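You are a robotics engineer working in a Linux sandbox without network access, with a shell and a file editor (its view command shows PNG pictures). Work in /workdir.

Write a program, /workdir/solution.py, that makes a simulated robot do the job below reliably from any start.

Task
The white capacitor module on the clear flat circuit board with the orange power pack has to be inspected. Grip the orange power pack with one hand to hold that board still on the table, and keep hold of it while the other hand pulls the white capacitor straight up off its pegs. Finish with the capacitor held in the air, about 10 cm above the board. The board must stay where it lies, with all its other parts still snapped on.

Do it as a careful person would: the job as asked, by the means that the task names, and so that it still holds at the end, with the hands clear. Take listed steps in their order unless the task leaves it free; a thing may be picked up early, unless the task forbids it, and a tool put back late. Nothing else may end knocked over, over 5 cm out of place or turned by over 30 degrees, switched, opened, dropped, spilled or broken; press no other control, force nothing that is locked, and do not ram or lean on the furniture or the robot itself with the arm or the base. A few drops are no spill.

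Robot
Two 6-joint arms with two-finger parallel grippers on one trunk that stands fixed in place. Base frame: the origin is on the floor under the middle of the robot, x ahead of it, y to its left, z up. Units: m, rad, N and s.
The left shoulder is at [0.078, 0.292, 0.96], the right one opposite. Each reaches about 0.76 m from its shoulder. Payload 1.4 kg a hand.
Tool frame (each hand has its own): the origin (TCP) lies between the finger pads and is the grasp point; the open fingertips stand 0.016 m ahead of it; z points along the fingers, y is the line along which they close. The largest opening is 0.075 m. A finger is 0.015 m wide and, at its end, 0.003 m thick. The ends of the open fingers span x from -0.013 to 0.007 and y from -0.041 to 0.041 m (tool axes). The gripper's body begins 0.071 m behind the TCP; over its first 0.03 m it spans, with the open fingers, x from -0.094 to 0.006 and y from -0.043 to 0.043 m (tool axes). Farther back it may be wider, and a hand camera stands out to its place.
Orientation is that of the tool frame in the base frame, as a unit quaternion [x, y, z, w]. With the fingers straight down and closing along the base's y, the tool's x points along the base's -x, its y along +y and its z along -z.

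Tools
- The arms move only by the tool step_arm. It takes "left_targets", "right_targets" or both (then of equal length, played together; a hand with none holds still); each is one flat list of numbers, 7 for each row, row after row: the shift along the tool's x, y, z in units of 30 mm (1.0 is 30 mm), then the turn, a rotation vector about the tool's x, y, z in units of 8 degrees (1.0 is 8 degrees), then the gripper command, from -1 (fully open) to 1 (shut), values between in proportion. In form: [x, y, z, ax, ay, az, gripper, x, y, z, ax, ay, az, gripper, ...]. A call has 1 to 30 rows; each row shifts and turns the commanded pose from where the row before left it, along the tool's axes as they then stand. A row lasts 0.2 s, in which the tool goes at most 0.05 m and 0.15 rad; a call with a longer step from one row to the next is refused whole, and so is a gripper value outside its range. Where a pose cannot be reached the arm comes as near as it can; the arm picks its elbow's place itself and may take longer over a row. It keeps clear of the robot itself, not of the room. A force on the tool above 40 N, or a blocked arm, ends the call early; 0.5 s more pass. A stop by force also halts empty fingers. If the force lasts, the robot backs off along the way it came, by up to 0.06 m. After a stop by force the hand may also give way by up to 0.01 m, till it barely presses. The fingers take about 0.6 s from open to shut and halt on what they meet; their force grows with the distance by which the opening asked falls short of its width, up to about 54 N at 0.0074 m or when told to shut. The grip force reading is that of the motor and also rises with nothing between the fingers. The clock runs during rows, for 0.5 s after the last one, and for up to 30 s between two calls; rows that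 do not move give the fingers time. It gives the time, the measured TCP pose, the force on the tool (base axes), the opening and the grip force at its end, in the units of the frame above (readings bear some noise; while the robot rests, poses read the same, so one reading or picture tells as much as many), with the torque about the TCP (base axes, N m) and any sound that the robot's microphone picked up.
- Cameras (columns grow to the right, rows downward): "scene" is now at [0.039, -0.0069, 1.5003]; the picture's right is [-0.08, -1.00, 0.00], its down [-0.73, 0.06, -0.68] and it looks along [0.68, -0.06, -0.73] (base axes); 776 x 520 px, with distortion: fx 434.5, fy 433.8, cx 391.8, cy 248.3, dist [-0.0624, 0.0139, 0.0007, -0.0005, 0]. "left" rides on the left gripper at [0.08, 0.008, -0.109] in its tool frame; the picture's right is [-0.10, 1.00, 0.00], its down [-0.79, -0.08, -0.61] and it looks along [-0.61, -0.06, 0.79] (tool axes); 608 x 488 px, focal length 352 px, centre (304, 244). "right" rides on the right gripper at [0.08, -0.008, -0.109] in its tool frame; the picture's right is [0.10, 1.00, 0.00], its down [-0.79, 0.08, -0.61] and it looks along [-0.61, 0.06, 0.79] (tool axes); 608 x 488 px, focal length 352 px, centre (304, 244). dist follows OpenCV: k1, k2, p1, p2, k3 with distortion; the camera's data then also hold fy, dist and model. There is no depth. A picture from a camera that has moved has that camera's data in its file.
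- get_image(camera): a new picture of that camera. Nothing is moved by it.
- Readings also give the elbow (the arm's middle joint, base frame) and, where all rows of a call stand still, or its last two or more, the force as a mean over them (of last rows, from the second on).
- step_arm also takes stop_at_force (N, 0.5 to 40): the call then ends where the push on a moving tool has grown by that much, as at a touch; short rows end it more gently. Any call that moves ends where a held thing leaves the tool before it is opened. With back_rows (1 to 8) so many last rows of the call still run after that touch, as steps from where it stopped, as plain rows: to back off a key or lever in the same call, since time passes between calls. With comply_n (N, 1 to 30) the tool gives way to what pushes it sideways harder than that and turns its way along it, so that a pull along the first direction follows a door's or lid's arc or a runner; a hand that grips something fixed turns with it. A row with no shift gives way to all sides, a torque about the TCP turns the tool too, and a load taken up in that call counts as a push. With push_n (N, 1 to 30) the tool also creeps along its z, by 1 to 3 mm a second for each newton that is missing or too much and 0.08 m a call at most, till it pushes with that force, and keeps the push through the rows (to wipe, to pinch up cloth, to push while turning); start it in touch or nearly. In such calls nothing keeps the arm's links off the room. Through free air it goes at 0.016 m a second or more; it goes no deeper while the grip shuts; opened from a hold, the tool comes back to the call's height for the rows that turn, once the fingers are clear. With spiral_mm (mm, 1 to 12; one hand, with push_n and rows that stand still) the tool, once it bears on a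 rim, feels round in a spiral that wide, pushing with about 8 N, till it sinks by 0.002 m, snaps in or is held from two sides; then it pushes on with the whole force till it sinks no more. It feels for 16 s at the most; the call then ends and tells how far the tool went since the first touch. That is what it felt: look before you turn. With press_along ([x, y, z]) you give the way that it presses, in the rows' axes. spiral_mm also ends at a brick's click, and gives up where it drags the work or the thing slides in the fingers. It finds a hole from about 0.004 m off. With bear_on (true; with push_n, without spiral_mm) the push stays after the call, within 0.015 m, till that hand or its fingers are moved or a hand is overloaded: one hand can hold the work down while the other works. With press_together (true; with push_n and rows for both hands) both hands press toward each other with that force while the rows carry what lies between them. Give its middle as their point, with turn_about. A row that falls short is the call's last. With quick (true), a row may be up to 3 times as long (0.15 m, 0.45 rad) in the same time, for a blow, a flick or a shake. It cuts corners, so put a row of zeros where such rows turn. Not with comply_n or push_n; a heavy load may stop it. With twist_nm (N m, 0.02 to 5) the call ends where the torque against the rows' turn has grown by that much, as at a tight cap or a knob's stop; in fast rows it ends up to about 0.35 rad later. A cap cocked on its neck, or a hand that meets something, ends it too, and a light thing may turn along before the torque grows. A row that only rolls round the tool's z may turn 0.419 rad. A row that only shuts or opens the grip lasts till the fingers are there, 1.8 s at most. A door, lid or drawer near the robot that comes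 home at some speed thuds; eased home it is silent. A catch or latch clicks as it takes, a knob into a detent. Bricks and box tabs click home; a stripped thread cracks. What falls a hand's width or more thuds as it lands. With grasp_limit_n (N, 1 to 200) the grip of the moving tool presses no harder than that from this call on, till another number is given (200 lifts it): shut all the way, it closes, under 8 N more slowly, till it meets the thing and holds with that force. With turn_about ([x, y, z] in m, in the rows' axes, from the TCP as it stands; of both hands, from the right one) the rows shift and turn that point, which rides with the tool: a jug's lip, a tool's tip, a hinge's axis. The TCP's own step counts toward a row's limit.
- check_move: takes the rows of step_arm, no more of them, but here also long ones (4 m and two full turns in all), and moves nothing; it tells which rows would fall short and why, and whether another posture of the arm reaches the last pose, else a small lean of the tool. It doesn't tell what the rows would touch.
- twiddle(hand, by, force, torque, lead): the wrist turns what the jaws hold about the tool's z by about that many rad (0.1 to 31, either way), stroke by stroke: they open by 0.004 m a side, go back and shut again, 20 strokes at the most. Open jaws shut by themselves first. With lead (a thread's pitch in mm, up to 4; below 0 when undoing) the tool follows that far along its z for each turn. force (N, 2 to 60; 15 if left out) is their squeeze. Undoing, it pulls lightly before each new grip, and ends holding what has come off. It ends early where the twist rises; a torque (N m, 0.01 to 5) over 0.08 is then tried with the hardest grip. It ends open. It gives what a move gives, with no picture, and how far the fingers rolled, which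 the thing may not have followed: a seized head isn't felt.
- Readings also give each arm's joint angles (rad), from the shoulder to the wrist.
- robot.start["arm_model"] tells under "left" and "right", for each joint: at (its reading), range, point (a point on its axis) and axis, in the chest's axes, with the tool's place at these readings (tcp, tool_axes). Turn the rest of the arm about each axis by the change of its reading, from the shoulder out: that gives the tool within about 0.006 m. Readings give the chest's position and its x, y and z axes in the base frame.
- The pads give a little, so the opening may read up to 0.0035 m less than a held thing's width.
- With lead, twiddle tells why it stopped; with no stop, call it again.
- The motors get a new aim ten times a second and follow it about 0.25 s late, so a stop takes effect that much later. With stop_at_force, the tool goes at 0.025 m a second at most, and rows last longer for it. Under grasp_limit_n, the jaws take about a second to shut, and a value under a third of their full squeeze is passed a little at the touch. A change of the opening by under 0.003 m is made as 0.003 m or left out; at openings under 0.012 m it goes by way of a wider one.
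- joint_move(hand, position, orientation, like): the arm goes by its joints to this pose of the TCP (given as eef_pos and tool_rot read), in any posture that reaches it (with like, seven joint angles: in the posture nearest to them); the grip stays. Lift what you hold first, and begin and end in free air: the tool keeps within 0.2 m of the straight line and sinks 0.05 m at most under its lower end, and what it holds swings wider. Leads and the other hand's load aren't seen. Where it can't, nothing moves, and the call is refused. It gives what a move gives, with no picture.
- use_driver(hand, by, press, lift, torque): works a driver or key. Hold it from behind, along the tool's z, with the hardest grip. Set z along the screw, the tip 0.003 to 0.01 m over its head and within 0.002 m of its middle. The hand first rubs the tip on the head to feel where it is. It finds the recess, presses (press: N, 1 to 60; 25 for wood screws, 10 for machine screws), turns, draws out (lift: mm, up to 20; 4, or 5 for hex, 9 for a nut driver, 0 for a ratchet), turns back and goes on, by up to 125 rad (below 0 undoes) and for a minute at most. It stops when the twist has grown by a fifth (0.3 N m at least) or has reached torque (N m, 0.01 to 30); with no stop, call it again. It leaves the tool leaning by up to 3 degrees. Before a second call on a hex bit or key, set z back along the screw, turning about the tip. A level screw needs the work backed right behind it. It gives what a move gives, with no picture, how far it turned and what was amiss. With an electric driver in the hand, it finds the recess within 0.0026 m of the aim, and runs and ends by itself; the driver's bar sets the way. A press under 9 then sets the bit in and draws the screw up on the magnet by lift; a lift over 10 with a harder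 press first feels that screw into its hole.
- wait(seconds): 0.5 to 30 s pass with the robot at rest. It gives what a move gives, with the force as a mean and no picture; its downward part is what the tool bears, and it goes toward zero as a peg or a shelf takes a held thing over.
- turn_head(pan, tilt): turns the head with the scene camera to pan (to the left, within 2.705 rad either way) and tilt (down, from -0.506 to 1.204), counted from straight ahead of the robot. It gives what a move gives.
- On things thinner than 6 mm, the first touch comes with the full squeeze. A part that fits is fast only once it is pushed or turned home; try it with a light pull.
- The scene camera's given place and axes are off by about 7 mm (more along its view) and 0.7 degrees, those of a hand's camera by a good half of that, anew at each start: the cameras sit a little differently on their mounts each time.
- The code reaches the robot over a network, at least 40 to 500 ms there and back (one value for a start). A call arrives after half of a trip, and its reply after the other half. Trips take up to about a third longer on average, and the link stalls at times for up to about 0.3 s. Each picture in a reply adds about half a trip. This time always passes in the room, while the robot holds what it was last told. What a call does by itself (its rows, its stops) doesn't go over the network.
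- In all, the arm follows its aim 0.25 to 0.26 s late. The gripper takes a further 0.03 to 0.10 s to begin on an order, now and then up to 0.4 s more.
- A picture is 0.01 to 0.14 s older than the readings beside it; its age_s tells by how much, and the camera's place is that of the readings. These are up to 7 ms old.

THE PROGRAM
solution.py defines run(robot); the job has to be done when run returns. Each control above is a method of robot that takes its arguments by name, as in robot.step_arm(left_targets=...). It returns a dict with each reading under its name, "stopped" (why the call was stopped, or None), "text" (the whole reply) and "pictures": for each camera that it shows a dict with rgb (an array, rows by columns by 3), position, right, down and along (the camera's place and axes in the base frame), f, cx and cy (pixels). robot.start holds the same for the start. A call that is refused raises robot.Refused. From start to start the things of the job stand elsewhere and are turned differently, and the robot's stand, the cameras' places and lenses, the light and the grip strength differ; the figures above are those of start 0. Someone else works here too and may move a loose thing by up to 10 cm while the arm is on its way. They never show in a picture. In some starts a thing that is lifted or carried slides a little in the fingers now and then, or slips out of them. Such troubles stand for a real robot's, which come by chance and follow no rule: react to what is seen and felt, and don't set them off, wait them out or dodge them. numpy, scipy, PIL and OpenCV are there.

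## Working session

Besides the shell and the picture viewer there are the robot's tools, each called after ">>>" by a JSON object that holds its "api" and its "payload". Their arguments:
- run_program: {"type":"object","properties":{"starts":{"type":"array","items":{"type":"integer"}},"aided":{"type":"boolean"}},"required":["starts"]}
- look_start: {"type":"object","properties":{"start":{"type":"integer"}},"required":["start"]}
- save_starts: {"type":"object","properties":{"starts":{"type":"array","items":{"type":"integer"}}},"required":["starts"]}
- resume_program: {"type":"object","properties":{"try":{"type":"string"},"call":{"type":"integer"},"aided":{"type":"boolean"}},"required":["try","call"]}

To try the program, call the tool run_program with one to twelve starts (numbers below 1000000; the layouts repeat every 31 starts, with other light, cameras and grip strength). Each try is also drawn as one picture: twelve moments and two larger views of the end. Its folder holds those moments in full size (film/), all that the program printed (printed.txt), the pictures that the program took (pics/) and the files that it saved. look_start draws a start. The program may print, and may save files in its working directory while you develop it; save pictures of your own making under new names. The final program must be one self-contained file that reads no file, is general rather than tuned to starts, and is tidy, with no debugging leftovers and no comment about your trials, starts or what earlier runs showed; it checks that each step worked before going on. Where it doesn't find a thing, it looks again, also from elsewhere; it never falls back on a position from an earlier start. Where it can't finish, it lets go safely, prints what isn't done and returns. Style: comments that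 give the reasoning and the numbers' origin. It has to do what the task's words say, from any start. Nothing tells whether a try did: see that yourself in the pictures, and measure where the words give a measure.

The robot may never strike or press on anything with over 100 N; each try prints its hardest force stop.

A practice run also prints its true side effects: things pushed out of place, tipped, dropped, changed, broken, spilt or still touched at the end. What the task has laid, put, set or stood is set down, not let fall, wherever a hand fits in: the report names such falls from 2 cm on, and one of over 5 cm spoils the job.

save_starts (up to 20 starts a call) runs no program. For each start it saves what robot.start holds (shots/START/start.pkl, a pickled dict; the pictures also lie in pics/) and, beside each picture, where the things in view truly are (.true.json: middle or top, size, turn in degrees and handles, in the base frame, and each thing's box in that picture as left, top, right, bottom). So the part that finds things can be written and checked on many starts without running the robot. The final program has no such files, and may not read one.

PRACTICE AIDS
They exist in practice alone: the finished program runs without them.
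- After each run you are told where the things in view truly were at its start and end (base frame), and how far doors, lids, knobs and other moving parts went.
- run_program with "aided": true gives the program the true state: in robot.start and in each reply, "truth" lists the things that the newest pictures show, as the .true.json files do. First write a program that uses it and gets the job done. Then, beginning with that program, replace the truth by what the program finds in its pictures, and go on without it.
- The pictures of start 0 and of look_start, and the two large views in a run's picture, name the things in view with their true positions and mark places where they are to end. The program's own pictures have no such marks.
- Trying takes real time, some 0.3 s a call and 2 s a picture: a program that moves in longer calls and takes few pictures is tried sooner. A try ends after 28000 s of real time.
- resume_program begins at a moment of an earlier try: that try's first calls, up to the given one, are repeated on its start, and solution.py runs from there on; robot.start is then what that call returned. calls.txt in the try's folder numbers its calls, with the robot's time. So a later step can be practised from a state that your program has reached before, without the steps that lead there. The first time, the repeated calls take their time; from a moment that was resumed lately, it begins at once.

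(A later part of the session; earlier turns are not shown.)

```bash
cd /workdir && cat dev/sol.py
```

```text
"""Hold a circuit board by its power pack and pull the capacitor module off it.

The board is found by matching a drawing of it to the pictures: first in the head camera, then in
each hand's own camera. The arms' readings are some millimetres and degrees off, so each hand
steers by its own view of the board and uses its readings only for the short steps between looks.

Places on the board are (u, v, w) in metres: u and v along its rows of pegs from its middle, with
the capacitor towards +v and the power pack towards -u and -v, and w up from the table.
"""
import cv2
import numpy as np
from scipy.optimize import least_squares
from scipy.spatial.transform import Rotation


class GiveUp(Exception):
    """The job cannot be finished; the message says why."""


def turn(vector):
    """Rotation matrix of a rotation vector."""
    return cv2.Rodrigues(np.asarray(vector, float))[0]


def turn_vector(matrix):
    return Rotation.from_matrix(matrix).as_rotvec()


def yawed(angle):
    return turn([0, 0, angle])


def leaning(degrees):
    """Tool axes in the board's frame: fingers down, closing along v, wrist leant towards -u."""
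    return turn([0, np.pi - np.radians(degrees), 0])


# ---------------------------------------------------------------------------------------------
# What the board looks like. Sizes and colours are measured off pictures of the kit.

PITCH = 0.028                       # from peg to peg
SURFACE = 0.005                     # the board's top above the table
THICK = 0.0065                      # of a part; parts lie on the board (layer 1) or on others (2)
FOOT = {1: SURFACE, 2: 0.012}
PURPLE, ORANGE, GOLD = (95, 40, 88), (200, 120, 55), (215, 170, 100)
WHITE, STEEL, GREY = (205, 203, 195), (185, 185, 185), (135, 135, 142)
SAGE, SLATE, BLACK = (125, 135, 130), (50, 56, 56), (30, 28, 28)

# Colour, layer, first and last stud (in pitches), lower layer first so that the upper covers it.
CAPACITOR = (WHITE, 1, (-1, 3.5), (1, 3.5))
OTHER_PARTS = [
    (SLATE, 1, (-1, -0.5), (-1, 1.5)), (SLATE, 1, (2, -0.5), (2, 1.5)),
    (SLATE, 1, (1, -3.5), (1, -1.5)), (SLATE, 1, (2, -3.5), (2, -1.5)),
    (ORANGE, 1, (0, -4.5), (2, -4.5)),
    (PURPLE, 1, (1, 2.5), (2, 2.5)), (PURPLE, 1, (0, 0.5), (1, 0.5)),
    (PURPLE, 1, (-2, -1.5), (0, -1.5)), (PURPLE, 1, (-2, -2.5), (-1, -2.5)),
    (PURPLE, 2, (1, 0.5), (1, 2.5)), (PURPLE, 2, (-1, -1.5), (-1, -0.5)),
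    (PURPLE, 2, (2, -1.5), (2, -0.5)), (PURPLE, 2, (1, -3.5), (1, -2.5)),
    (PURPLE, 2, (2, -4.5), (2, -3.5)), (SAGE, 2, (-2, -4.5), (0, -4.5)),
]


def raised(outline, w):
    return np.c_[outline, np.full(len(outline), w)]


def box(u0, u1, v0, v1):
    return np.array([[u0, v0], [u1, v0], [u1, v1], [u0, v1]])


def disc(middle, radius, corners=12):
    angles = np.arange(corners) * 2 * np.pi / corners
    return middle + radius * np.c_[np.cos(angles), np.sin(angles)]


def axes_along(a, b):
    d = np.subtract(b, a) / np.linalg.norm(np.subtract(b, a))
    return np.array([d, [-d[1], d[0]]])


def bar(a, b, half, cut):
    """Outline of a strip that reaches `half` beyond the line from a to b, with cut corners."""
    end = np.array([[half - cut, -half], [half, cut - half], [half, half - cut], [half - cut, half]])
    end = end @ axes_along(a, b)
    return np.vstack([b + end, a - end])


class Drawing:
    """Coloured faces in painting order, and the marks (studs, stripes) that are matched."""

    def __init__(self, parts):
        self.faces, self.marks = [], []
        top = SURFACE + THICK
        # The power pack: an L-shaped plate under the other parts, a tapered housing, a black plug.
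        self.face(bar((-0.083, -0.126), (-0.056, -0.126), 0.0098, 0.004), top, ORANGE)
        self.face(bar((-0.056, -0.126), (-0.056, -0.098), 0.0098, 0.004), top, ORANGE)
        self.stud(np.array([-3, -4.5]) * PITCH, top)
        self.stud(np.array([-2, -3.5]) * PITCH, top)
        for part in parts:
            self.part(*part)
        self.solid(box(-0.092, -0.064, -0.1165, -0.0615), top,
                   box(-0.0895, -0.0675, -0.110, -0.065), 0.026, ORANGE, ORANGE)
        plug = np.array([-0.080, -0.077])
        self.solid(disc(plug, 0.0038), 0.027, disc(plug, 0.003), 0.054, BLACK, BLACK)
        self.marks = np.array(self.marks)
        self.corners = np.vstack([corners for corners, _ in self.faces])
        self.breaks = np.cumsum([len(corners) for corners, _ in self.faces])[:-1]

    def face(self, outline, w, colour):
        self.faces.append((raised(outline, w), colour))

    def solid(self, foot, foot_w, top, top_w, side_colour, top_colour):
        low, high = raised(foot, foot_w), raised(top, top_w)
        for i in range(len(low)):
            self.faces.append((np.array([low[i - 1], low[i], high[i], high[i - 1]]), side_colour))
        self.faces.append((high, top_colour))

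    def stud(self, middle, w):
        self.face(disc(middle, 0.0046), w + 0.0003, STEEL)
        self.solid(disc(middle, 0.002, 6), w, disc(middle, 0.002, 6), w + 0.003, STEEL, STEEL)
        self.marks.append([*middle, w])

    def part(self, colour, layer, first, last):
        a, b = np.array(first) * PITCH, np.array(last) * PITCH
        axes, w = axes_along(a, b), FOOT[layer] + THICK
        if colour == PURPLE:        # a link: a stud on every peg and three gold stripes between
            outline = bar(a, b, 0.0067, 0.0035)
            self.solid(outline, FOOT[layer], outline, w, PURPLE, PURPLE)
            studs = np.linspace(a, b, round(np.linalg.norm(b - a) / PITCH) + 1)
            for middle in (studs[1:] + studs[:-1]) / 2:
                self.marks.append([*middle, w])
                for x in (-0.0028, 0, 0.0028):
                    self.face(middle + box(x - 0.0006, x + 0.0006, -0.0042, 0.0042) @ axes, w, GOLD)
        else:                       # a module: a pale rim, a line across near each end stud
            outline = bar(a, b, 0.011, 0.006)
            self.solid(outline, FOOT[layer], outline, w, GREY, WHITE)
            self.face(bar(a, b, 0.0098, 0.0053), w, colour)
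            studs = [a, b]
            for x in (-0.0202, 0.0202):
                self.face((a + b) / 2 + box(x - 0.0004, x + 0.0004, -0.0075, 0.0075) @ axes, w,
                          BLACK if colour in (WHITE, ORANGE) else WHITE)
        for middle in studs:
            self.stud(middle, w)

    def render(self, R, t, camera):
        """The picture that the camera would take; R, t take the board's frame to the camera's."""
        height, width = camera["rgb"].shape[:2]
        image = np.full((2 * height, 2 * width, 3), GREY, np.uint8)     # double size: smooth edges
        pixels = np.clip(project(self.corners, R, t, camera) * 2 + 0.5, -8000, 8000)
        polygons = np.split(np.round(pixels * 16).astype(np.int32), self.breaks)
        for polygon, (_, colour) in zip(polygons, self.faces):
            if cv2.contourArea(polygon, True) < 0:                      # it faces the camera
                cv2.fillPoly(image, [polygon], colour, shift=4)
        return cv2.resize(image, (width, height), interpolation=cv2.INTER_AREA)


WHOLE_BOARD = Drawing([CAPACITOR] + OTHER_PARTS)
BARE_BOARD = Drawing(OTHER_PARTS)


# ---------------------------------------------------------------------------------------------
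# Finding the board in a picture

def project(points, R, t, camera):
    seen = points @ R.T + t
    return seen[:, :2] / np.maximum(seen[:, 2:], 1e-3) * camera["f"] + [camera["cx"], camera["cy"]]


def undistorted(camera):
    if "dist" not in camera:
        return camera
    f, cx, cy = camera["f"], camera["cx"], camera["cy"]
    lens = np.array([[f, 0, cx], [0, camera["fy"], cy], [0, 0, 1]])
    ideal = np.array([[f, 0, cx], [0, f, cy], [0, 0, 1]])
    return dict(camera, rgb=cv2.undistort(camera["rgb"], lens, np.array(camera["dist"]), None, ideal))


def features(rgb):
    """Two colour ratios and the brightness, as logarithms: light and colour cast only shift them."""
    log = np.log(cv2.GaussianBlur(rgb.astype(np.float32), (0, 0), 0.8) + 12)
    return np.dstack([log[..., 0] - log[..., 1], log[..., 2] - log[..., 1], 0.35 * log.mean(2)])


def peak_offset(before, peak, after):
    """Where a parabola through three samples has its top."""
    return (before - after) / (2 * (before - 2 * peak + after) - 1e-9)


def match_marks(drawing, seen, R, t, camera, reach):
    """Seek each mark within `reach` pixels of where it is drawn.

    Returns rows of (u, v, w, column, row, likeness), and how many marks lie in the picture.
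    """
    drawn = features(drawing.render(R, t, camera))
    height, width = seen.shape[:2]
    radius = 0.009 if reach < 8 else 0.016      # studs are all alike: a wide search needs context
    found, in_view = [], 0
    for mark, pixel in zip(drawing.marks, project(drawing.marks, R, t, camera)):
        depth = (R @ mark + t)[2]
        r = int(np.clip(camera["f"] * radius / max(depth, 1e-3), 6, 36))
        x, y = np.round(pixel).astype(int)
        if depth < 0.03 or not (r <= x < width - r and r <= y < height - r):
            continue
        in_view += 1
        x0, y0 = max(x - r - reach, 0), max(y - r - reach, 0)
        likeness = cv2.matchTemplate(seen[y0:y + r + reach + 1, x0:x + r + reach + 1],
                                     drawn[y - r:y + r + 1, x - r:x + r + 1], cv2.TM_CCOEFF_NORMED)
        _, best, _, (i, j) = cv2.minMaxLoc(likeness)
        if best > 0.5 and 0 < i < likeness.shape[1] - 1 and 0 < j < likeness.shape[0] - 1:
            shift = [x0 + i + r - x + peak_offset(*likeness[j, i - 1:i + 2]),
                     y0 + j + r - y + peak_offset(*likeness[j - 1:j + 2, i])]
            found.append([*mark, *(pixel + shift), best])
    return np.array(found).reshape(-1, 6), in_view


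def fit_board(drawing, camera, R, t, tilt_doubt):
    """Improve a guess of the board's pose in the camera's frame.

    `tilt_doubt` (rad) tells how far the guessed tilt may be off. Returns how many marks agree with
    the pose, their share of those in view, and the pose.
    """
    seen, guess = features(camera["rgb"]), R
    doubt = np.array([tilt_doubt, tilt_doubt, 0.1])
    pose = np.r_[0, 0, 0, t]
    # A first guess may be about half a pitch off; farther than that the next stud would match.
    first = int(np.clip(camera["f"] * 0.6 * PITCH / np.linalg.norm(t), 6, 30))
    for reach in (first, first // 2 + 1, min(first, 6), 3, 3):
        found, in_view = match_marks(drawing, seen, R, t, camera, reach)
        if len(found) < 5:
            return 0, 0.0, R, t

        def misfit(x, scale):
            off = project(found[:, :3], guess @ turn(x[:3]), x[3:], camera) - found[:, 3:5]
            return np.r_[(off * found[:, 5:] ** 2).ravel(), x[:3] / doubt * scale]

        for scale in (max(reach / 3, 0.6), max(reach / 12, 0.4)):   # wrong matches fade out
            pose = least_squares(misfit, pose, args=(scale,), loss="cauchy", f_scale=scale,
                                 x_scale=[1, 1, 1, 0.2, 0.2, 0.2]).x
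        R, t = guess @ turn(pose[:3]), pose[3:]
    off = np.linalg.norm(project(found[:, :3], R, t, camera) - found[:, 3:5], axis=1)
    depths = (found[:, :3] @ R.T + t)[:, 2]
    agreeing = int((off < np.maximum(1.2, 0.0006 * camera["f"] / depths)).sum())    # 0.6 mm: the drawing
    if R[:, 2] @ guess[:, 2] < np.cos(0.2):     # twice the tilt that the readings can be off by
        return 0, 0.0, R, t
    return agreeing, agreeing / in_view, R, t


CELL = 0.004                        # grid of the plan view: a link is 3 cells wide


def contrast(plan, valid):
    """A plan view's detail of the parts' size, without the table's shade and glare."""
    weight = np.dstack([valid.astype(np.float32)] * 3)

    def smooth(cells):
        return (cv2.GaussianBlur(plan * weight, (0, 0), cells)
                / (cv2.GaussianBlur(weight, (0, 0), cells) + 1e-3))

    return (smooth(0.9) - smooth(6)) * weight * np.float32([1, 1, 0.5])     # colour counts most


def plan_templates(size=80):
    """The board from straight above, every 6 degrees round; 80 cells cover all of its parts."""
    far = 10.0
    camera = {"rgb": np.zeros((2 * size, 2 * size)), "f": 2 * far / CELL,
              "cx": size - 0.5, "cy": size - 0.5}
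    templates = []
    for yaw in np.radians(np.arange(0, 360, 6)):
        image = WHOLE_BOARD.render(np.diag([1, -1, -1]) @ yawed(yaw), [0, 0, far], camera)
        plan = cv2.resize(features(image), (size, size), interpolation=cv2.INTER_AREA)
        plan = contrast(plan, np.ones((size, size)))
        templates.append((yaw, plan / np.linalg.norm(plan)))
    return templates


TEMPLATES = plan_templates()


def likely_places(camera, axes, position, table_heights, count=3):
    """The likeliest (origin, yaw) of the board in all that the arms can reach of the table."""
    seen = features(camera["rgb"])
    height, width = seen.shape[:2]
    xs, ys = 0.1 + np.arange(500) * CELL / 2, 0.7 - np.arange(700) * CELL / 2
    places = []
    for z in table_heights:
        grid = raised(np.stack(np.meshgrid(xs, ys), -1).reshape(-1, 2), z + FOOT[2])
        pixels = project(grid, axes.T, -axes.T @ position, camera)
        pixels = pixels.reshape(len(ys), len(xs), 2).astype(np.float32)
        valid = ((pixels > 0) & (pixels < [width - 1, height - 1])).all(2)
        plan = cv2.remap(seen, pixels, None, cv2.INTER_LINEAR, borderMode=cv2.BORDER_REPLICATE)
        plan = cv2.resize(plan, None, fx=0.5, fy=0.5, interpolation=cv2.INTER_AREA)
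        plan = contrast(plan, valid[::2, ::2])
        # Even out the contrast, or the black and white arms would outweigh the board.
        plan /= np.sqrt(cv2.GaussianBlur((plan ** 2).sum(2), (0, 0), 8) + 0.03 ** 2)[..., None]
        scores = np.array([cv2.matchTemplate(plan, t, cv2.TM_CCORR) for _, t in TEMPLATES])
        half = len(TEMPLATES[0][1]) // 2
        for _ in range(count):
            k, row, column = np.unravel_index(scores.argmax(), scores.shape)
            origin = np.array([xs[2 * (column + half)], ys[2 * (row + half)], z])
            places.append((scores[k, row, column], origin, TEMPLATES[k][0]))
            scores[:, max(row - 4, 0):row + 5, max(column - 4, 0):column + 5] = 0
    return [place[1:] for place in sorted(places, key=lambda place: -place[0])[:count]]


def locate_board(drawing, camera, axes, position, table_heights, guess=None, tilt_doubt=0.1):
    """The board's pose (R, t) in the frame of a camera with these axes and this place, or None.

    A guess (origin, yaw) is tried first; unless most marks bear it out, the table is searched.
    """
    def fit(origin, yaw):
        count, share, R, t = fit_board(drawing, camera, axes.T @ yawed(yaw),
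                                       axes.T @ (origin - position), tilt_doubt)
        strayed = np.linalg.norm(position + axes @ t - origin) > 0.07
        return (0, 0.0, R, t) if strayed else (count, share, R, t)

    fits = [fit(*guess)] if guess else []
    if not fits or fits[0][1] < 0.55:
        fits += [fit(*place) for place in likely_places(camera, axes, position, table_heights)]
< truncated lines 320-408 >
...clip(self.rest, self.low + 0.01, self.high - 0.01)
        fit = least_squares(misfit, first, bounds=(self.low, self.high), xtol=1e-5)
        miss = np.linalg.norm(fit.fun)
        return -miss if miss > 0.001 else min((fit.x - self.low).min(), (self.high - fit.x).min())


class Link:
    """The robot and its latest readings."""

    def __init__(self, robot):
        self.robot, self.now = robot, robot.start

    def call(self, name, **arguments):
        reply = getattr(self.robot, name)(**arguments)
        if "left_eef_pos" in reply:
            self.now = reply
        return reply

    def picture(self, camera):
        return undistorted(self.call("get_image", camera=camera)["pictures"][camera])

    def move(self, goals, step=0.03, rest=0, **options):
        """Send hands ({hand: pose}) straight to these poses, `step` a row, then rest some rows.

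        Returns whether the move ran to its end.
        """
        count = max(hand.rows_needed(*goal, step) for hand, goal in goals.items())
        count = min(count, 30 - rest)
        rows = {hand.side + "_targets": hand.rows(*goal, count) + [0, 0, 0, 0, 0, 0, hand.grip] * rest
                for hand, goal in goals.items()}
        reply = self.call("step_arm", **rows, **options)
        done = not reply["stopped"] and "out of reach" not in reply["text"]
        for hand, goal in goals.items():
            hand.command = goal if done else hand.pose()
        return done


class Hand:
    """One hand, with its own idea of where the board lies in terms of its readings."""

    def __init__(self, link, side):
        self.link, self.side = link, side
        self.arm = Kinematics(link.robot.start, side)
        self.command, self.grip = self.pose(), -1.0
        self.origin, self.yaw = None, None      # the board's
        self.sag = np.eye(3)                    # turns the tool's axes as read into the true ones
        self.lean = None
        camera = link.now["pictures"].get(side) or link.picture(side)
        p, R = self.pose()
        self.camera_axes = R.T @ np.c_[camera["right"], camera["down"], camera["along"]]
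        self.given_place, self.camera_place = R.T @ (camera["position"] - p), None
        self.brightest = camera["rgb"].mean(2).astype(np.float32)

    def pose(self):
        now = self.link.now
        return (np.array(now[self.side + "_eef_pos"]),
                Rotation.from_quat(now[self.side + "_tool_rot"]).as_matrix())

    def gap(self):
        return self.link.now[self.side + "_finger_gap"]

    def tip(self):
        """Where the fingertips are on the board."""
        p, R = self.pose()
        return yawed(self.yaw).T @ (p - self.origin + self.sag @ R @ TIP)

    def goal(self, tip, lean=None):
        """The readings that put the fingertips at this place on the board."""
        R = yawed(self.yaw) @ leaning(lean or self.lean)
        return self.origin + yawed(self.yaw) @ tip - R @ TIP, self.sag.T @ R

    def plan_lean(self, tips):
        """Lean the hand as little as lets it reach these places with room in every joint.

        Near full stretch the soft arm sags and jumps by centimetres. Beyond 40 degrees the camera
        would come down on the table's things.
        """
        margins = {}
        for lean in range(14, 41, 2):
            margins[lean] = min(self.arm.margin(*self.goal(tip, lean)) for tip in tips)
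            if margins[lean] > 0.4:
                break
        self.lean = max(margins, key=margins.get)
        if margins[self.lean] < -0.02:          # more than the board's place can be in doubt
            raise GiveUp(f"the board lies beyond the {self.side} arm's reach")

    def rows_needed(self, p, R, step):
        p0, R0 = self.command
        angle = np.linalg.norm(turn_vector(R0.T @ R))
        return int(np.ceil(max(np.linalg.norm(p - p0) / step, angle / 0.12, 1)))   # 0.15 allowed

    def rows(self, p, R, count):
        p0, R0 = self.command
        twist, rows = turn_vector(R0.T @ R) / count, []
        for _ in range(count):
            rows += [*(R0.T @ (p - p0) / count / 0.03), *(np.degrees(twist) / 8), self.grip]
            R0 = R0 @ turn(twist)
        return [float(number) for number in rows]

    def move(self, goal, **options):
        return self.link.move({self: goal}, **options)

    def shift(self, rise, **options):
        return self.move((self.command[0] + [0, 0, rise], self.command[1]), **options)

    def rise(self, height, step):
        """Go straight up after having come down.

        Each joint trails its command by its own friction, and the slackest would set off first and
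        pull the hand sideways. So the command first goes as far above the hand as it was below.
        """
        (p, R), (commanded, axes) = self.pose(), self.command
        return (self.move((2 * p - commanded, R @ axes.T @ R), step=0.004)
                and self.shift(height, step=step))

    def settle(self, tip, tolerance, step=0.01, tries=6):
        """Bring the fingertips within `tolerance` (along u, v, w) of a place on the board.

        Friction holds the joints short of their command, so the command is moved on by what is
        still missing; by less of it in later tries, since a joint that breaks loose overshoots.
        """
        p, R = self.goal(tip)
        for gain in [1, 1] + [0.7] * (tries - 2):
            if (np.abs(self.tip() - tip) < tolerance).all():
                return True
            at, axes = self.pose()
            missing, twist = p - at, turn(gain * turn_vector(R @ axes.T))
            near = np.linalg.norm(missing) < 0.008
            if not self.move((self.command[0] + gain * missing, twist @ self.command[1]),
                             step=0.002 if near else step, rest=1):
                return False
        return bool((np.abs(self.tip() - tip) < tolerance).all())

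    def open(self, gap):
        self.grip = 1 - 2 * gap / WIDEST
        self.move(self.command, rest=2)

    def squeeze(self, *forces):
        """Shut with each force in turn. Weak fingers centre the soft arm without shoving."""
        self.grip = 1.0
        for i, force in enumerate(forces):
            self.move(self.command, rest=3 if i else 8, grasp_limit_n=force)

    def calibrate(self):
        """Find the camera's true place from the open fingers; False if they don't stand out."""
        camera = self.link.picture(self.side)
        # The fingers stay put in the picture while the background moves, so the brightest value
        # of each pixel so far shows them dark on a clean ground.
        self.brightest = np.maximum(self.brightest, camera["rgb"].mean(2).astype(np.float32))
        self.camera_place = camera_place(self.brightest, camera, self.camera_axes,
                                         self.given_place, self.gap())
        return self.camera_place is not None

    def look(self, drawing=WHOLE_BOARD, tilt_doubt=0.1):
        """Take the board's place from a new picture; False if the board isn't in it."""
        camera = self.link.picture(self.side)
        # The arm creeps on after a move, so its readings are taken from the picture's own data.
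        read = np.c_[camera["right"], camera["down"], camera["along"]] @ self.camera_axes.T
        p = camera["position"] - read @ self.given_place
        self.link.now = {**self.link.now, self.side + "_eef_pos": p,
                         self.side + "_tool_rot": Rotation.from_matrix(read).as_quat()}
        read = self.pose()[1]
        true = self.sag @ read
        found = locate_board(drawing, camera, true @ self.camera_axes, p + true @ self.camera_place,
                             [self.origin[2]], (self.origin, self.yaw), tilt_doubt)
        if found is None:
            return False
        R, t = found
        tool = R.T @ self.camera_axes.T                     # the tool's axes and place on the board
        tcp = -R.T @ t - tool @ self.camera_place
        # The board lies level, so whatever tilt it seems to have is the arm's error.
        self.yaw = heading(read @ tool.T)
        self.origin = p - yawed(self.yaw) @ tcp
        self.sag = yawed(self.yaw) @ tool @ read.T
        return True


# ---------------------------------------------------------------------------------------------
# The job

# The pack is taken by its end walls, 3 mm above its plate and on its near half: the fingers then
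# pass outside the plug and lead and short of the switch module.
PACK = np.array([-0.083, -0.089, 0.0145])
PACK_OPENING = 0.064                # housing 0.055 long; any wider and a finger meets its stud
PACK_GAP = (0.047, 0.059)           # what the tapered housing reads between the fingers
# The capacitor is taken across its middle, between its two snaps, with the tips on the board.
CAP = np.array([-0.004, 0.098, SURFACE + 0.001])
CAP_OPENING = 0.036                 # module 0.022 wide; the next pegs stand 0.028 from its middle
CAP_GAP = (0.017, 0.026)
LIFT = 0.10
HOVER = np.array([-0.015, 0, 0.085])    # above the lead's arch (0.063), and a wide view


def above(place, height):
    return np.array([place[0], place[1], height])


class Job:
    def __init__(self, robot):
        self.link = Link(robot)
        self.holder, self.puller = Hand(self.link, "right"), Hand(self.link, "left")
        self.hands = (self.holder, self.puller)

    def find_board(self):
        """Find the board with the head camera; if need be look again from other sides."""
        views = [None, (0, 0.9), (0.5, 0.9), (-0.5, 0.9), (0, 0.6), (0, 1.15)]
        for view in views:
            if view:
                self.link.call("turn_head", pan=view[0], tilt=view[1])
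            camera = self.link.picture("scene")
            axes = np.c_[camera["right"], camera["down"], camera["along"]]
            # Any table that the arms can work on; the fit then tells its height by the board's size.
            found = locate_board(WHOLE_BOARD, camera, axes, camera["position"],
                                 np.arange(0.68, 0.93, 0.04), tilt_doubt=0.03)
            if found:
                for hand in self.hands:
                    hand.origin = camera["position"] + axes @ found[1]
                    hand.yaw = heading(axes @ found[0])
                return
        raise GiveUp("the board with the orange power pack is nowhere to be seen")

    def calibrate(self):
        """Stop beside the board, where each camera sees its fingertips against the bare table."""
        waiting = {self.holder: np.array([-0.12, -0.21, 0.12]), self.puller: np.array([-0.04, 0.21, 0.12])}
        for offset in ([0, 0, 0], [0.02, 0.04, 0.02], [0, -0.04, 0.04], [0.02, 0.08, 0], [0, -0.08, 0.06]):
            goals = {}
            for hand, place in waiting.items():
                place = place + np.multiply(offset, [1, np.sign(place[1]), 1])
                hand.plan_lean([place])
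                goals[hand] = hand.goal(place)
            self.link.move(goals)
            waiting = {hand: place for hand, place in waiting.items() if not hand.calibrate()}
            if not waiting:
                return
        raise GiveUp("a hand's camera does not show its fingertips")

    def hover(self):
        """Bring both hands over their parts, following the board if it has been moved."""
        for _ in range(5):
            self.holder.plan_lean([PACK, PACK + HOVER])
            self.puller.plan_lean([CAP, CAP + [0, 0, LIFT]])
            self.link.move({self.holder: self.holder.goal(PACK + HOVER),
                            self.puller: self.puller.goal(CAP + HOVER)}, rest=2)
            seeing = [hand for hand in self.hands if hand.look()]
            if not seeing:
                self.find_board()
                continue
            for hand in self.hands:
                if hand not in seeing:
                    hand.origin, hand.yaw = seeing[0].origin, seeing[0].yaw
            off = np.linalg.norm((self.holder.tip() - PACK - HOVER)[:2])
            if len(seeing) == 2 and off < 0.025:
                self.holder.plan_lean([PACK, PACK + HOVER / 2])
                self.puller.plan_lean([CAP, CAP + [0, 0, LIFT]])
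                return
        raise GiveUp("the hands' cameras get no steady view of the board")

    def descend(self, hand, place, opening):
        """Lower the open fingers round a part, looking twice on the way."""
        hand.move(hand.goal(above(place, 0.055)), step=0.01, rest=2)
        for height, slack in ((0.055, 0.006), (0.03, 0.003)):
            hand.settle(above(place, height), [2 * slack, slack, 2 * slack], step=0.005, tries=3)
            before = hand.tip()
            if not hand.look(tilt_doubt=0.01) or np.linalg.norm(hand.tip() - before) > 0.012:
                return False
            if hand.gap() > opening + 0.003:
                hand.open(opening)
        return hand.settle(place, [0.003, 0.001, 0.0015], step=0.004, tries=8)

    def back_off(self, hand, opening):
        """Open a little, rise clear of the parts, and open wide."""
        if hand.grip > 0:
            hand.open(opening)
        if hand.tip()[2] < 0.04:
            hand.rise(0.03, step=0.005)
        clear = above(hand.tip(), 0.1) + [HOVER[0], 0, 0]
        hand.plan_lean([clear])
        hand.move(hand.goal(clear), step=0.01)

    def hold_pack(self):
        for _ in range(4):
            self.hover()
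            if self.descend(self.holder, PACK, PACK_OPENING):
                # A hard squeeze on the tapered housing would lever the pack off its snaps.
                self.holder.squeeze(5, 12)
                if PACK_GAP[0] < self.holder.gap() < PACK_GAP[1]:
                    self.holder.shift(-0.010, step=0.002)
                    return
            self.back_off(self.holder, PACK_OPENING)
        raise GiveUp("the power pack could not be gripped")

    def grip_capacitor(self):
        hand = self.puller
        for _ in range(3):
            if hand.look() and self.descend(hand, CAP, CAP_OPENING):
                hand.shift(-0.006, step=0.002)
                hand.squeeze(6, 20, 200)
                if CAP_GAP[0] < hand.gap() < CAP_GAP[1]:
                    return
            self.back_off(hand, CAP_OPENING)
        raise GiveUp("the capacitor could not be gripped")

    def lift(self):
        hand = self.puller
        start = hand.tip()
        hand.rise(0.02, step=0.003)
        hand.look(BARE_BOARD, 0.01)
        hand.settle(start + [0, 0, LIFT], [0.006, 0.006, 0.004])
        hand.look(BARE_BOARD, 0.01)
        hand.settle(start + [0, 0, LIFT], [0.006, 0.006, 0.004])

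    def release_pack(self):
        self.holder.shift(0.010, step=0.002)
        self.back_off(self.holder, PACK_OPENING)


def run(robot):
    job = Job(robot)
    try:
        job.find_board()
        job.calibrate()
        job.hold_pack()
        job.grip_capacitor()
        job.lift()
        job.release_pack()
    except GiveUp as reason:
        print("Not done:", reason)
```

```bash
cd /workdir && cat dev/hook.py && ls runs | tail -30 && for s in 42 50 51; do echo == $s; grep -n -i "pop\|heard" runs/015_start$s/trace.txt | cut -c1-250; done
```

```text
# ---- development hook ----
import pickle as _pk, traceback as _tb, time as _tm
np.set_printoptions(precision=1, suppress=True, linewidth=220)
_out=open('trace.txt','w'); _print=print
def print(*a):
    _print(*a,file=_out,flush=True)
    if a and isinstance(a[0],str) and a[0].startswith(('Not','Done')): _print(*a)
_LOG=[]; _call=Link.call; _move=Link.move; _look=Hand.look; _fit=fit_board; _run=run; _plan=Hand.plan_lean; _fits=[]
def _c(self,name,**k):
    r=_call(self,name,**k); _LOG.append(dict(r,name=name,args=k))
    if name=='step_arm':
        extra=[l for l in r['text'].split('\n') if not any(l.startswith(p) for p in('clock','left_','right_','chest','head','left joints','right joints'))]
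        if extra: print('   !!',len(_LOG)-1,extra)
    return r
def _m(self,goals,**k):
    d=_move(self,goals,**k); r=self.now
    for h in goals:
        _LOG[-1]['cmd_'+h.side]=h.command
        print(len(_LOG)-1,h.side[0].upper(),'tip',h.tip()*1e3 if h.origin is not None else '','lag',(h.pose()[0]-h.command[0])*1e3,'F',np.array(r[h.side+'_force']),'gap',round(h.gap()*1e3,1),r[h.side+'_gripper_force'],'' if d else 'STOP','t',r['clock'])
    if 'truth' in r and _TRUTH: print('      ',[(t['name'][:5],t['centre'],t['yaw'],t['tilt']) for t in sorted(r['truth'],key=lambda t:t['name']) if t['name'] in('circuit board','capacitor module','power pack')])
    return d
_TRUTH=True
def _f(*a,**k):
    r=_fit(*a,**k); _fits.append((r[0],round(r[1],2))); return r
def _l(self,*a,**k):
    _fits.clear(); ok=_look(self,*a,**k)
    _LOG[-1]['state']=dict(origin=self.origin,yaw=self.yaw,sag=self.sag,place=self.camera_place,axes=self.camera_axes,ok=ok)
    print('  ',len(_LOG)-1,self.side[0].upper(),'look',ok,_fits,'cal',self.camera_place*1e3,'tip',self.tip()*1e3,'o',self.origin*1e3,'yaw',round(np.degrees(self.yaw),1),'sag',np.degrees(turn_vector(self.sag)))
    return ok
def _p(self,*a,**k):
    _plan(self,*a,**k); print('   lean',self.side,self.lean)
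Link.call=_c; Link.move=_m; Hand.look=_l; fit_board=_f; Hand.plan_lean=_p
def run(robot):
    _LOG.append(dict(robot.start))
    try: _run(robot)
    finally:
        for r in _LOG:
            if 'pictures' in r: r['pictures']={k:dict(c,rgb=cv2.imencode('.png',c['rgb'])[1]) for k,c in r['pictures'].items()}
        _pk.dump(_LOG,open('log.pkl','wb'))
007_start1
007_start21
008_start1
008_start22
008_start35
009_start1
010_start35
011_start1
012_start35
013_start35
014_start31
014_start32
014_start33
014_start34
014_start36
014_start37
014_start38
014_start39
015_start40
015_start41
015_start42
015_start43
015_start44
015_start45
015_start46
015_start47
015_start48
015_start49
015_start50
015_start51
== 42
27:   !! 19 ['heard: pop, pop']
41:   !! 32 ['heard: pop']
== 50
47:   !! 36 ['heard: pop, pop']
59:   !! 47 ['heard: pop']
== 51
21:   !! 16 ['heard: pop, pop']
36:   !! 30 ['heard: pop']
```

```bash
cd /workdir && sed -n 318,410p dev/sol.py
```

```text
        fits += [fit(*place) for place in likely_places(camera, axes, position, table_heights)]
    count, share, R, t = max(fits, key=lambda fit: fit[0])
    # Chance, or another board of the kit, makes a handful of marks agree; fingers and glare hide
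    # up to half of the true ones.
    return (R, t) if count >= 9 and share >= 0.25 else None


def heading(R):
    """The yaw of a nearly level frame."""
    return np.arctan2(R[1, 0] - R[0, 1], R[0, 0] + R[1, 1])


# ---------------------------------------------------------------------------------------------
# The arms

# The corner of the fingertips on the camera's side, in the tool's frame. It is their lowest point
# when the hand leans, and it is this point that is steered.
TIP = np.array([0.0055, 0, 0.016])
WIDEST = 0.075


def camera_place(grey, camera, axes, nominal, gap):
    """Where a hand's camera truly sits on its tool, told by the open fingertips; or None.

    The mount is off by up to 2 cm along the view, far more than the grips allow.
    """
    zoom, corners = 4, []

    def pixel(point, place):
        return project((point - place)[None], axes.T, 0, camera)[0]

    for side in (-1, 1):
        x0, y0 = (pixel(TIP + [0, side * gap / 2, 0], nominal) - [45, 35]).astype(int)
        window = cv2.GaussianBlur(grey, (0, 0), 0.7)[y0:y0 + 100, x0:x0 + 90]
        window = cv2.resize(window, None, fx=zoom, fy=zoom, interpolation=cv2.INTER_LINEAR)
        dark, light = np.percentile(window[-30 * zoom:], 15), np.median(window[10 * zoom:45 * zoom])
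        if light < 1.8 * dark + 10:
            return None
        brush = cv2.getStructuringElement(cv2.MORPH_ELLIPSE, (3 * zoom + 1, 3 * zoom + 1))
        mask = cv2.morphologyEx(np.uint8(window < (dark + light) / 2), cv2.MORPH_OPEN, brush)
        labels = cv2.connectedComponents(mask)[1]
        # The finger is the dark shape that comes in from below.
        finger = labels == np.bincount(labels[-1], minlength=2)[1:].argmax() + 1
        top = finger.any(1).argmax()
        if top == 0 or top + 13 * zoom > len(finger):
            return None
        rows = [np.flatnonzero(row) for row in finger[top + 8 * zoom:top + 13 * zoom]]
        if not 13 < np.mean([len(row) for row in rows]) / zoom < 20:    # merged with a dark part
            return None
        inner = np.mean([row[-1] + 1 if side < 0 else row[0] for row in rows])
        corners.append((side, x0 + inner / zoom - 0.5, y0 + top / zoom - 0.5))

    def misfit(place):
        # The top of the shape is the tip's corner; its inner edge, 10 pixels lower, is the tip's
        # end 5 mm farther along.
        return np.ravel([(pixel(TIP + [0, side * (gap / 2 + 0.001), 0], place)[1] - row,
                          pixel(TIP + [-0.005, side * gap / 2, 0], place)[0] - column)
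                         for side, column, row in corners])

    fit = least_squares(misfit, nominal, x_scale=1e-3)
    return fit.x if np.abs(fit.fun).max() < 2 else None


class Kinematics:
    """An arm's joints, to tell how easily it reaches a pose."""

    def __init__(self, start, side):
        model = start["arm_model"][side]
        moving = [i for i, (low, high) in enumerate(model["range"]) if high > low]
        chest, origin = np.array(start["chest axes"]).T, np.array(start["chest position"])
        self.rest = np.array(model["at"])[moving]
        self.low, self.high = np.array(model["range"])[moving].T
        self.points = np.array(model["point"])[moving] @ chest.T + origin
        self.axes = np.array(model["axis"])[moving] @ chest.T
        self.tcp, self.tool = chest @ model["tcp"] + origin, chest @ np.array(model["tool_axes"]).T

    def pose(self, angles):
        p, R = self.tcp, self.tool
        for point, axis, angle in list(zip(self.points, self.axes, angles - self.rest))[::-1]:
            M = turn(axis * angle)
            p, R = M @ (p - point) + point, M @ R
        return p, R

    def margin(self, p, R):
        """How far (rad) the joints stay from their ends at this pose; below 0 if out of reach."""
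        def misfit(angles):
            q, S = self.pose(angles)
            return np.r_[q - p, 0.2 * turn_vector(S @ R.T)]

        first = np.clip(self.rest, self.low + 0.01, self.high - 0.01)
        fit = least_squares(misfit, first, bounds=(self.low, self.high), xtol=1e-5)
        miss = np.linalg.norm(fit.fun)
        return -miss if miss > 0.001 else min((fit.x - self.low).min(), (self.high - fit.x).min())
```

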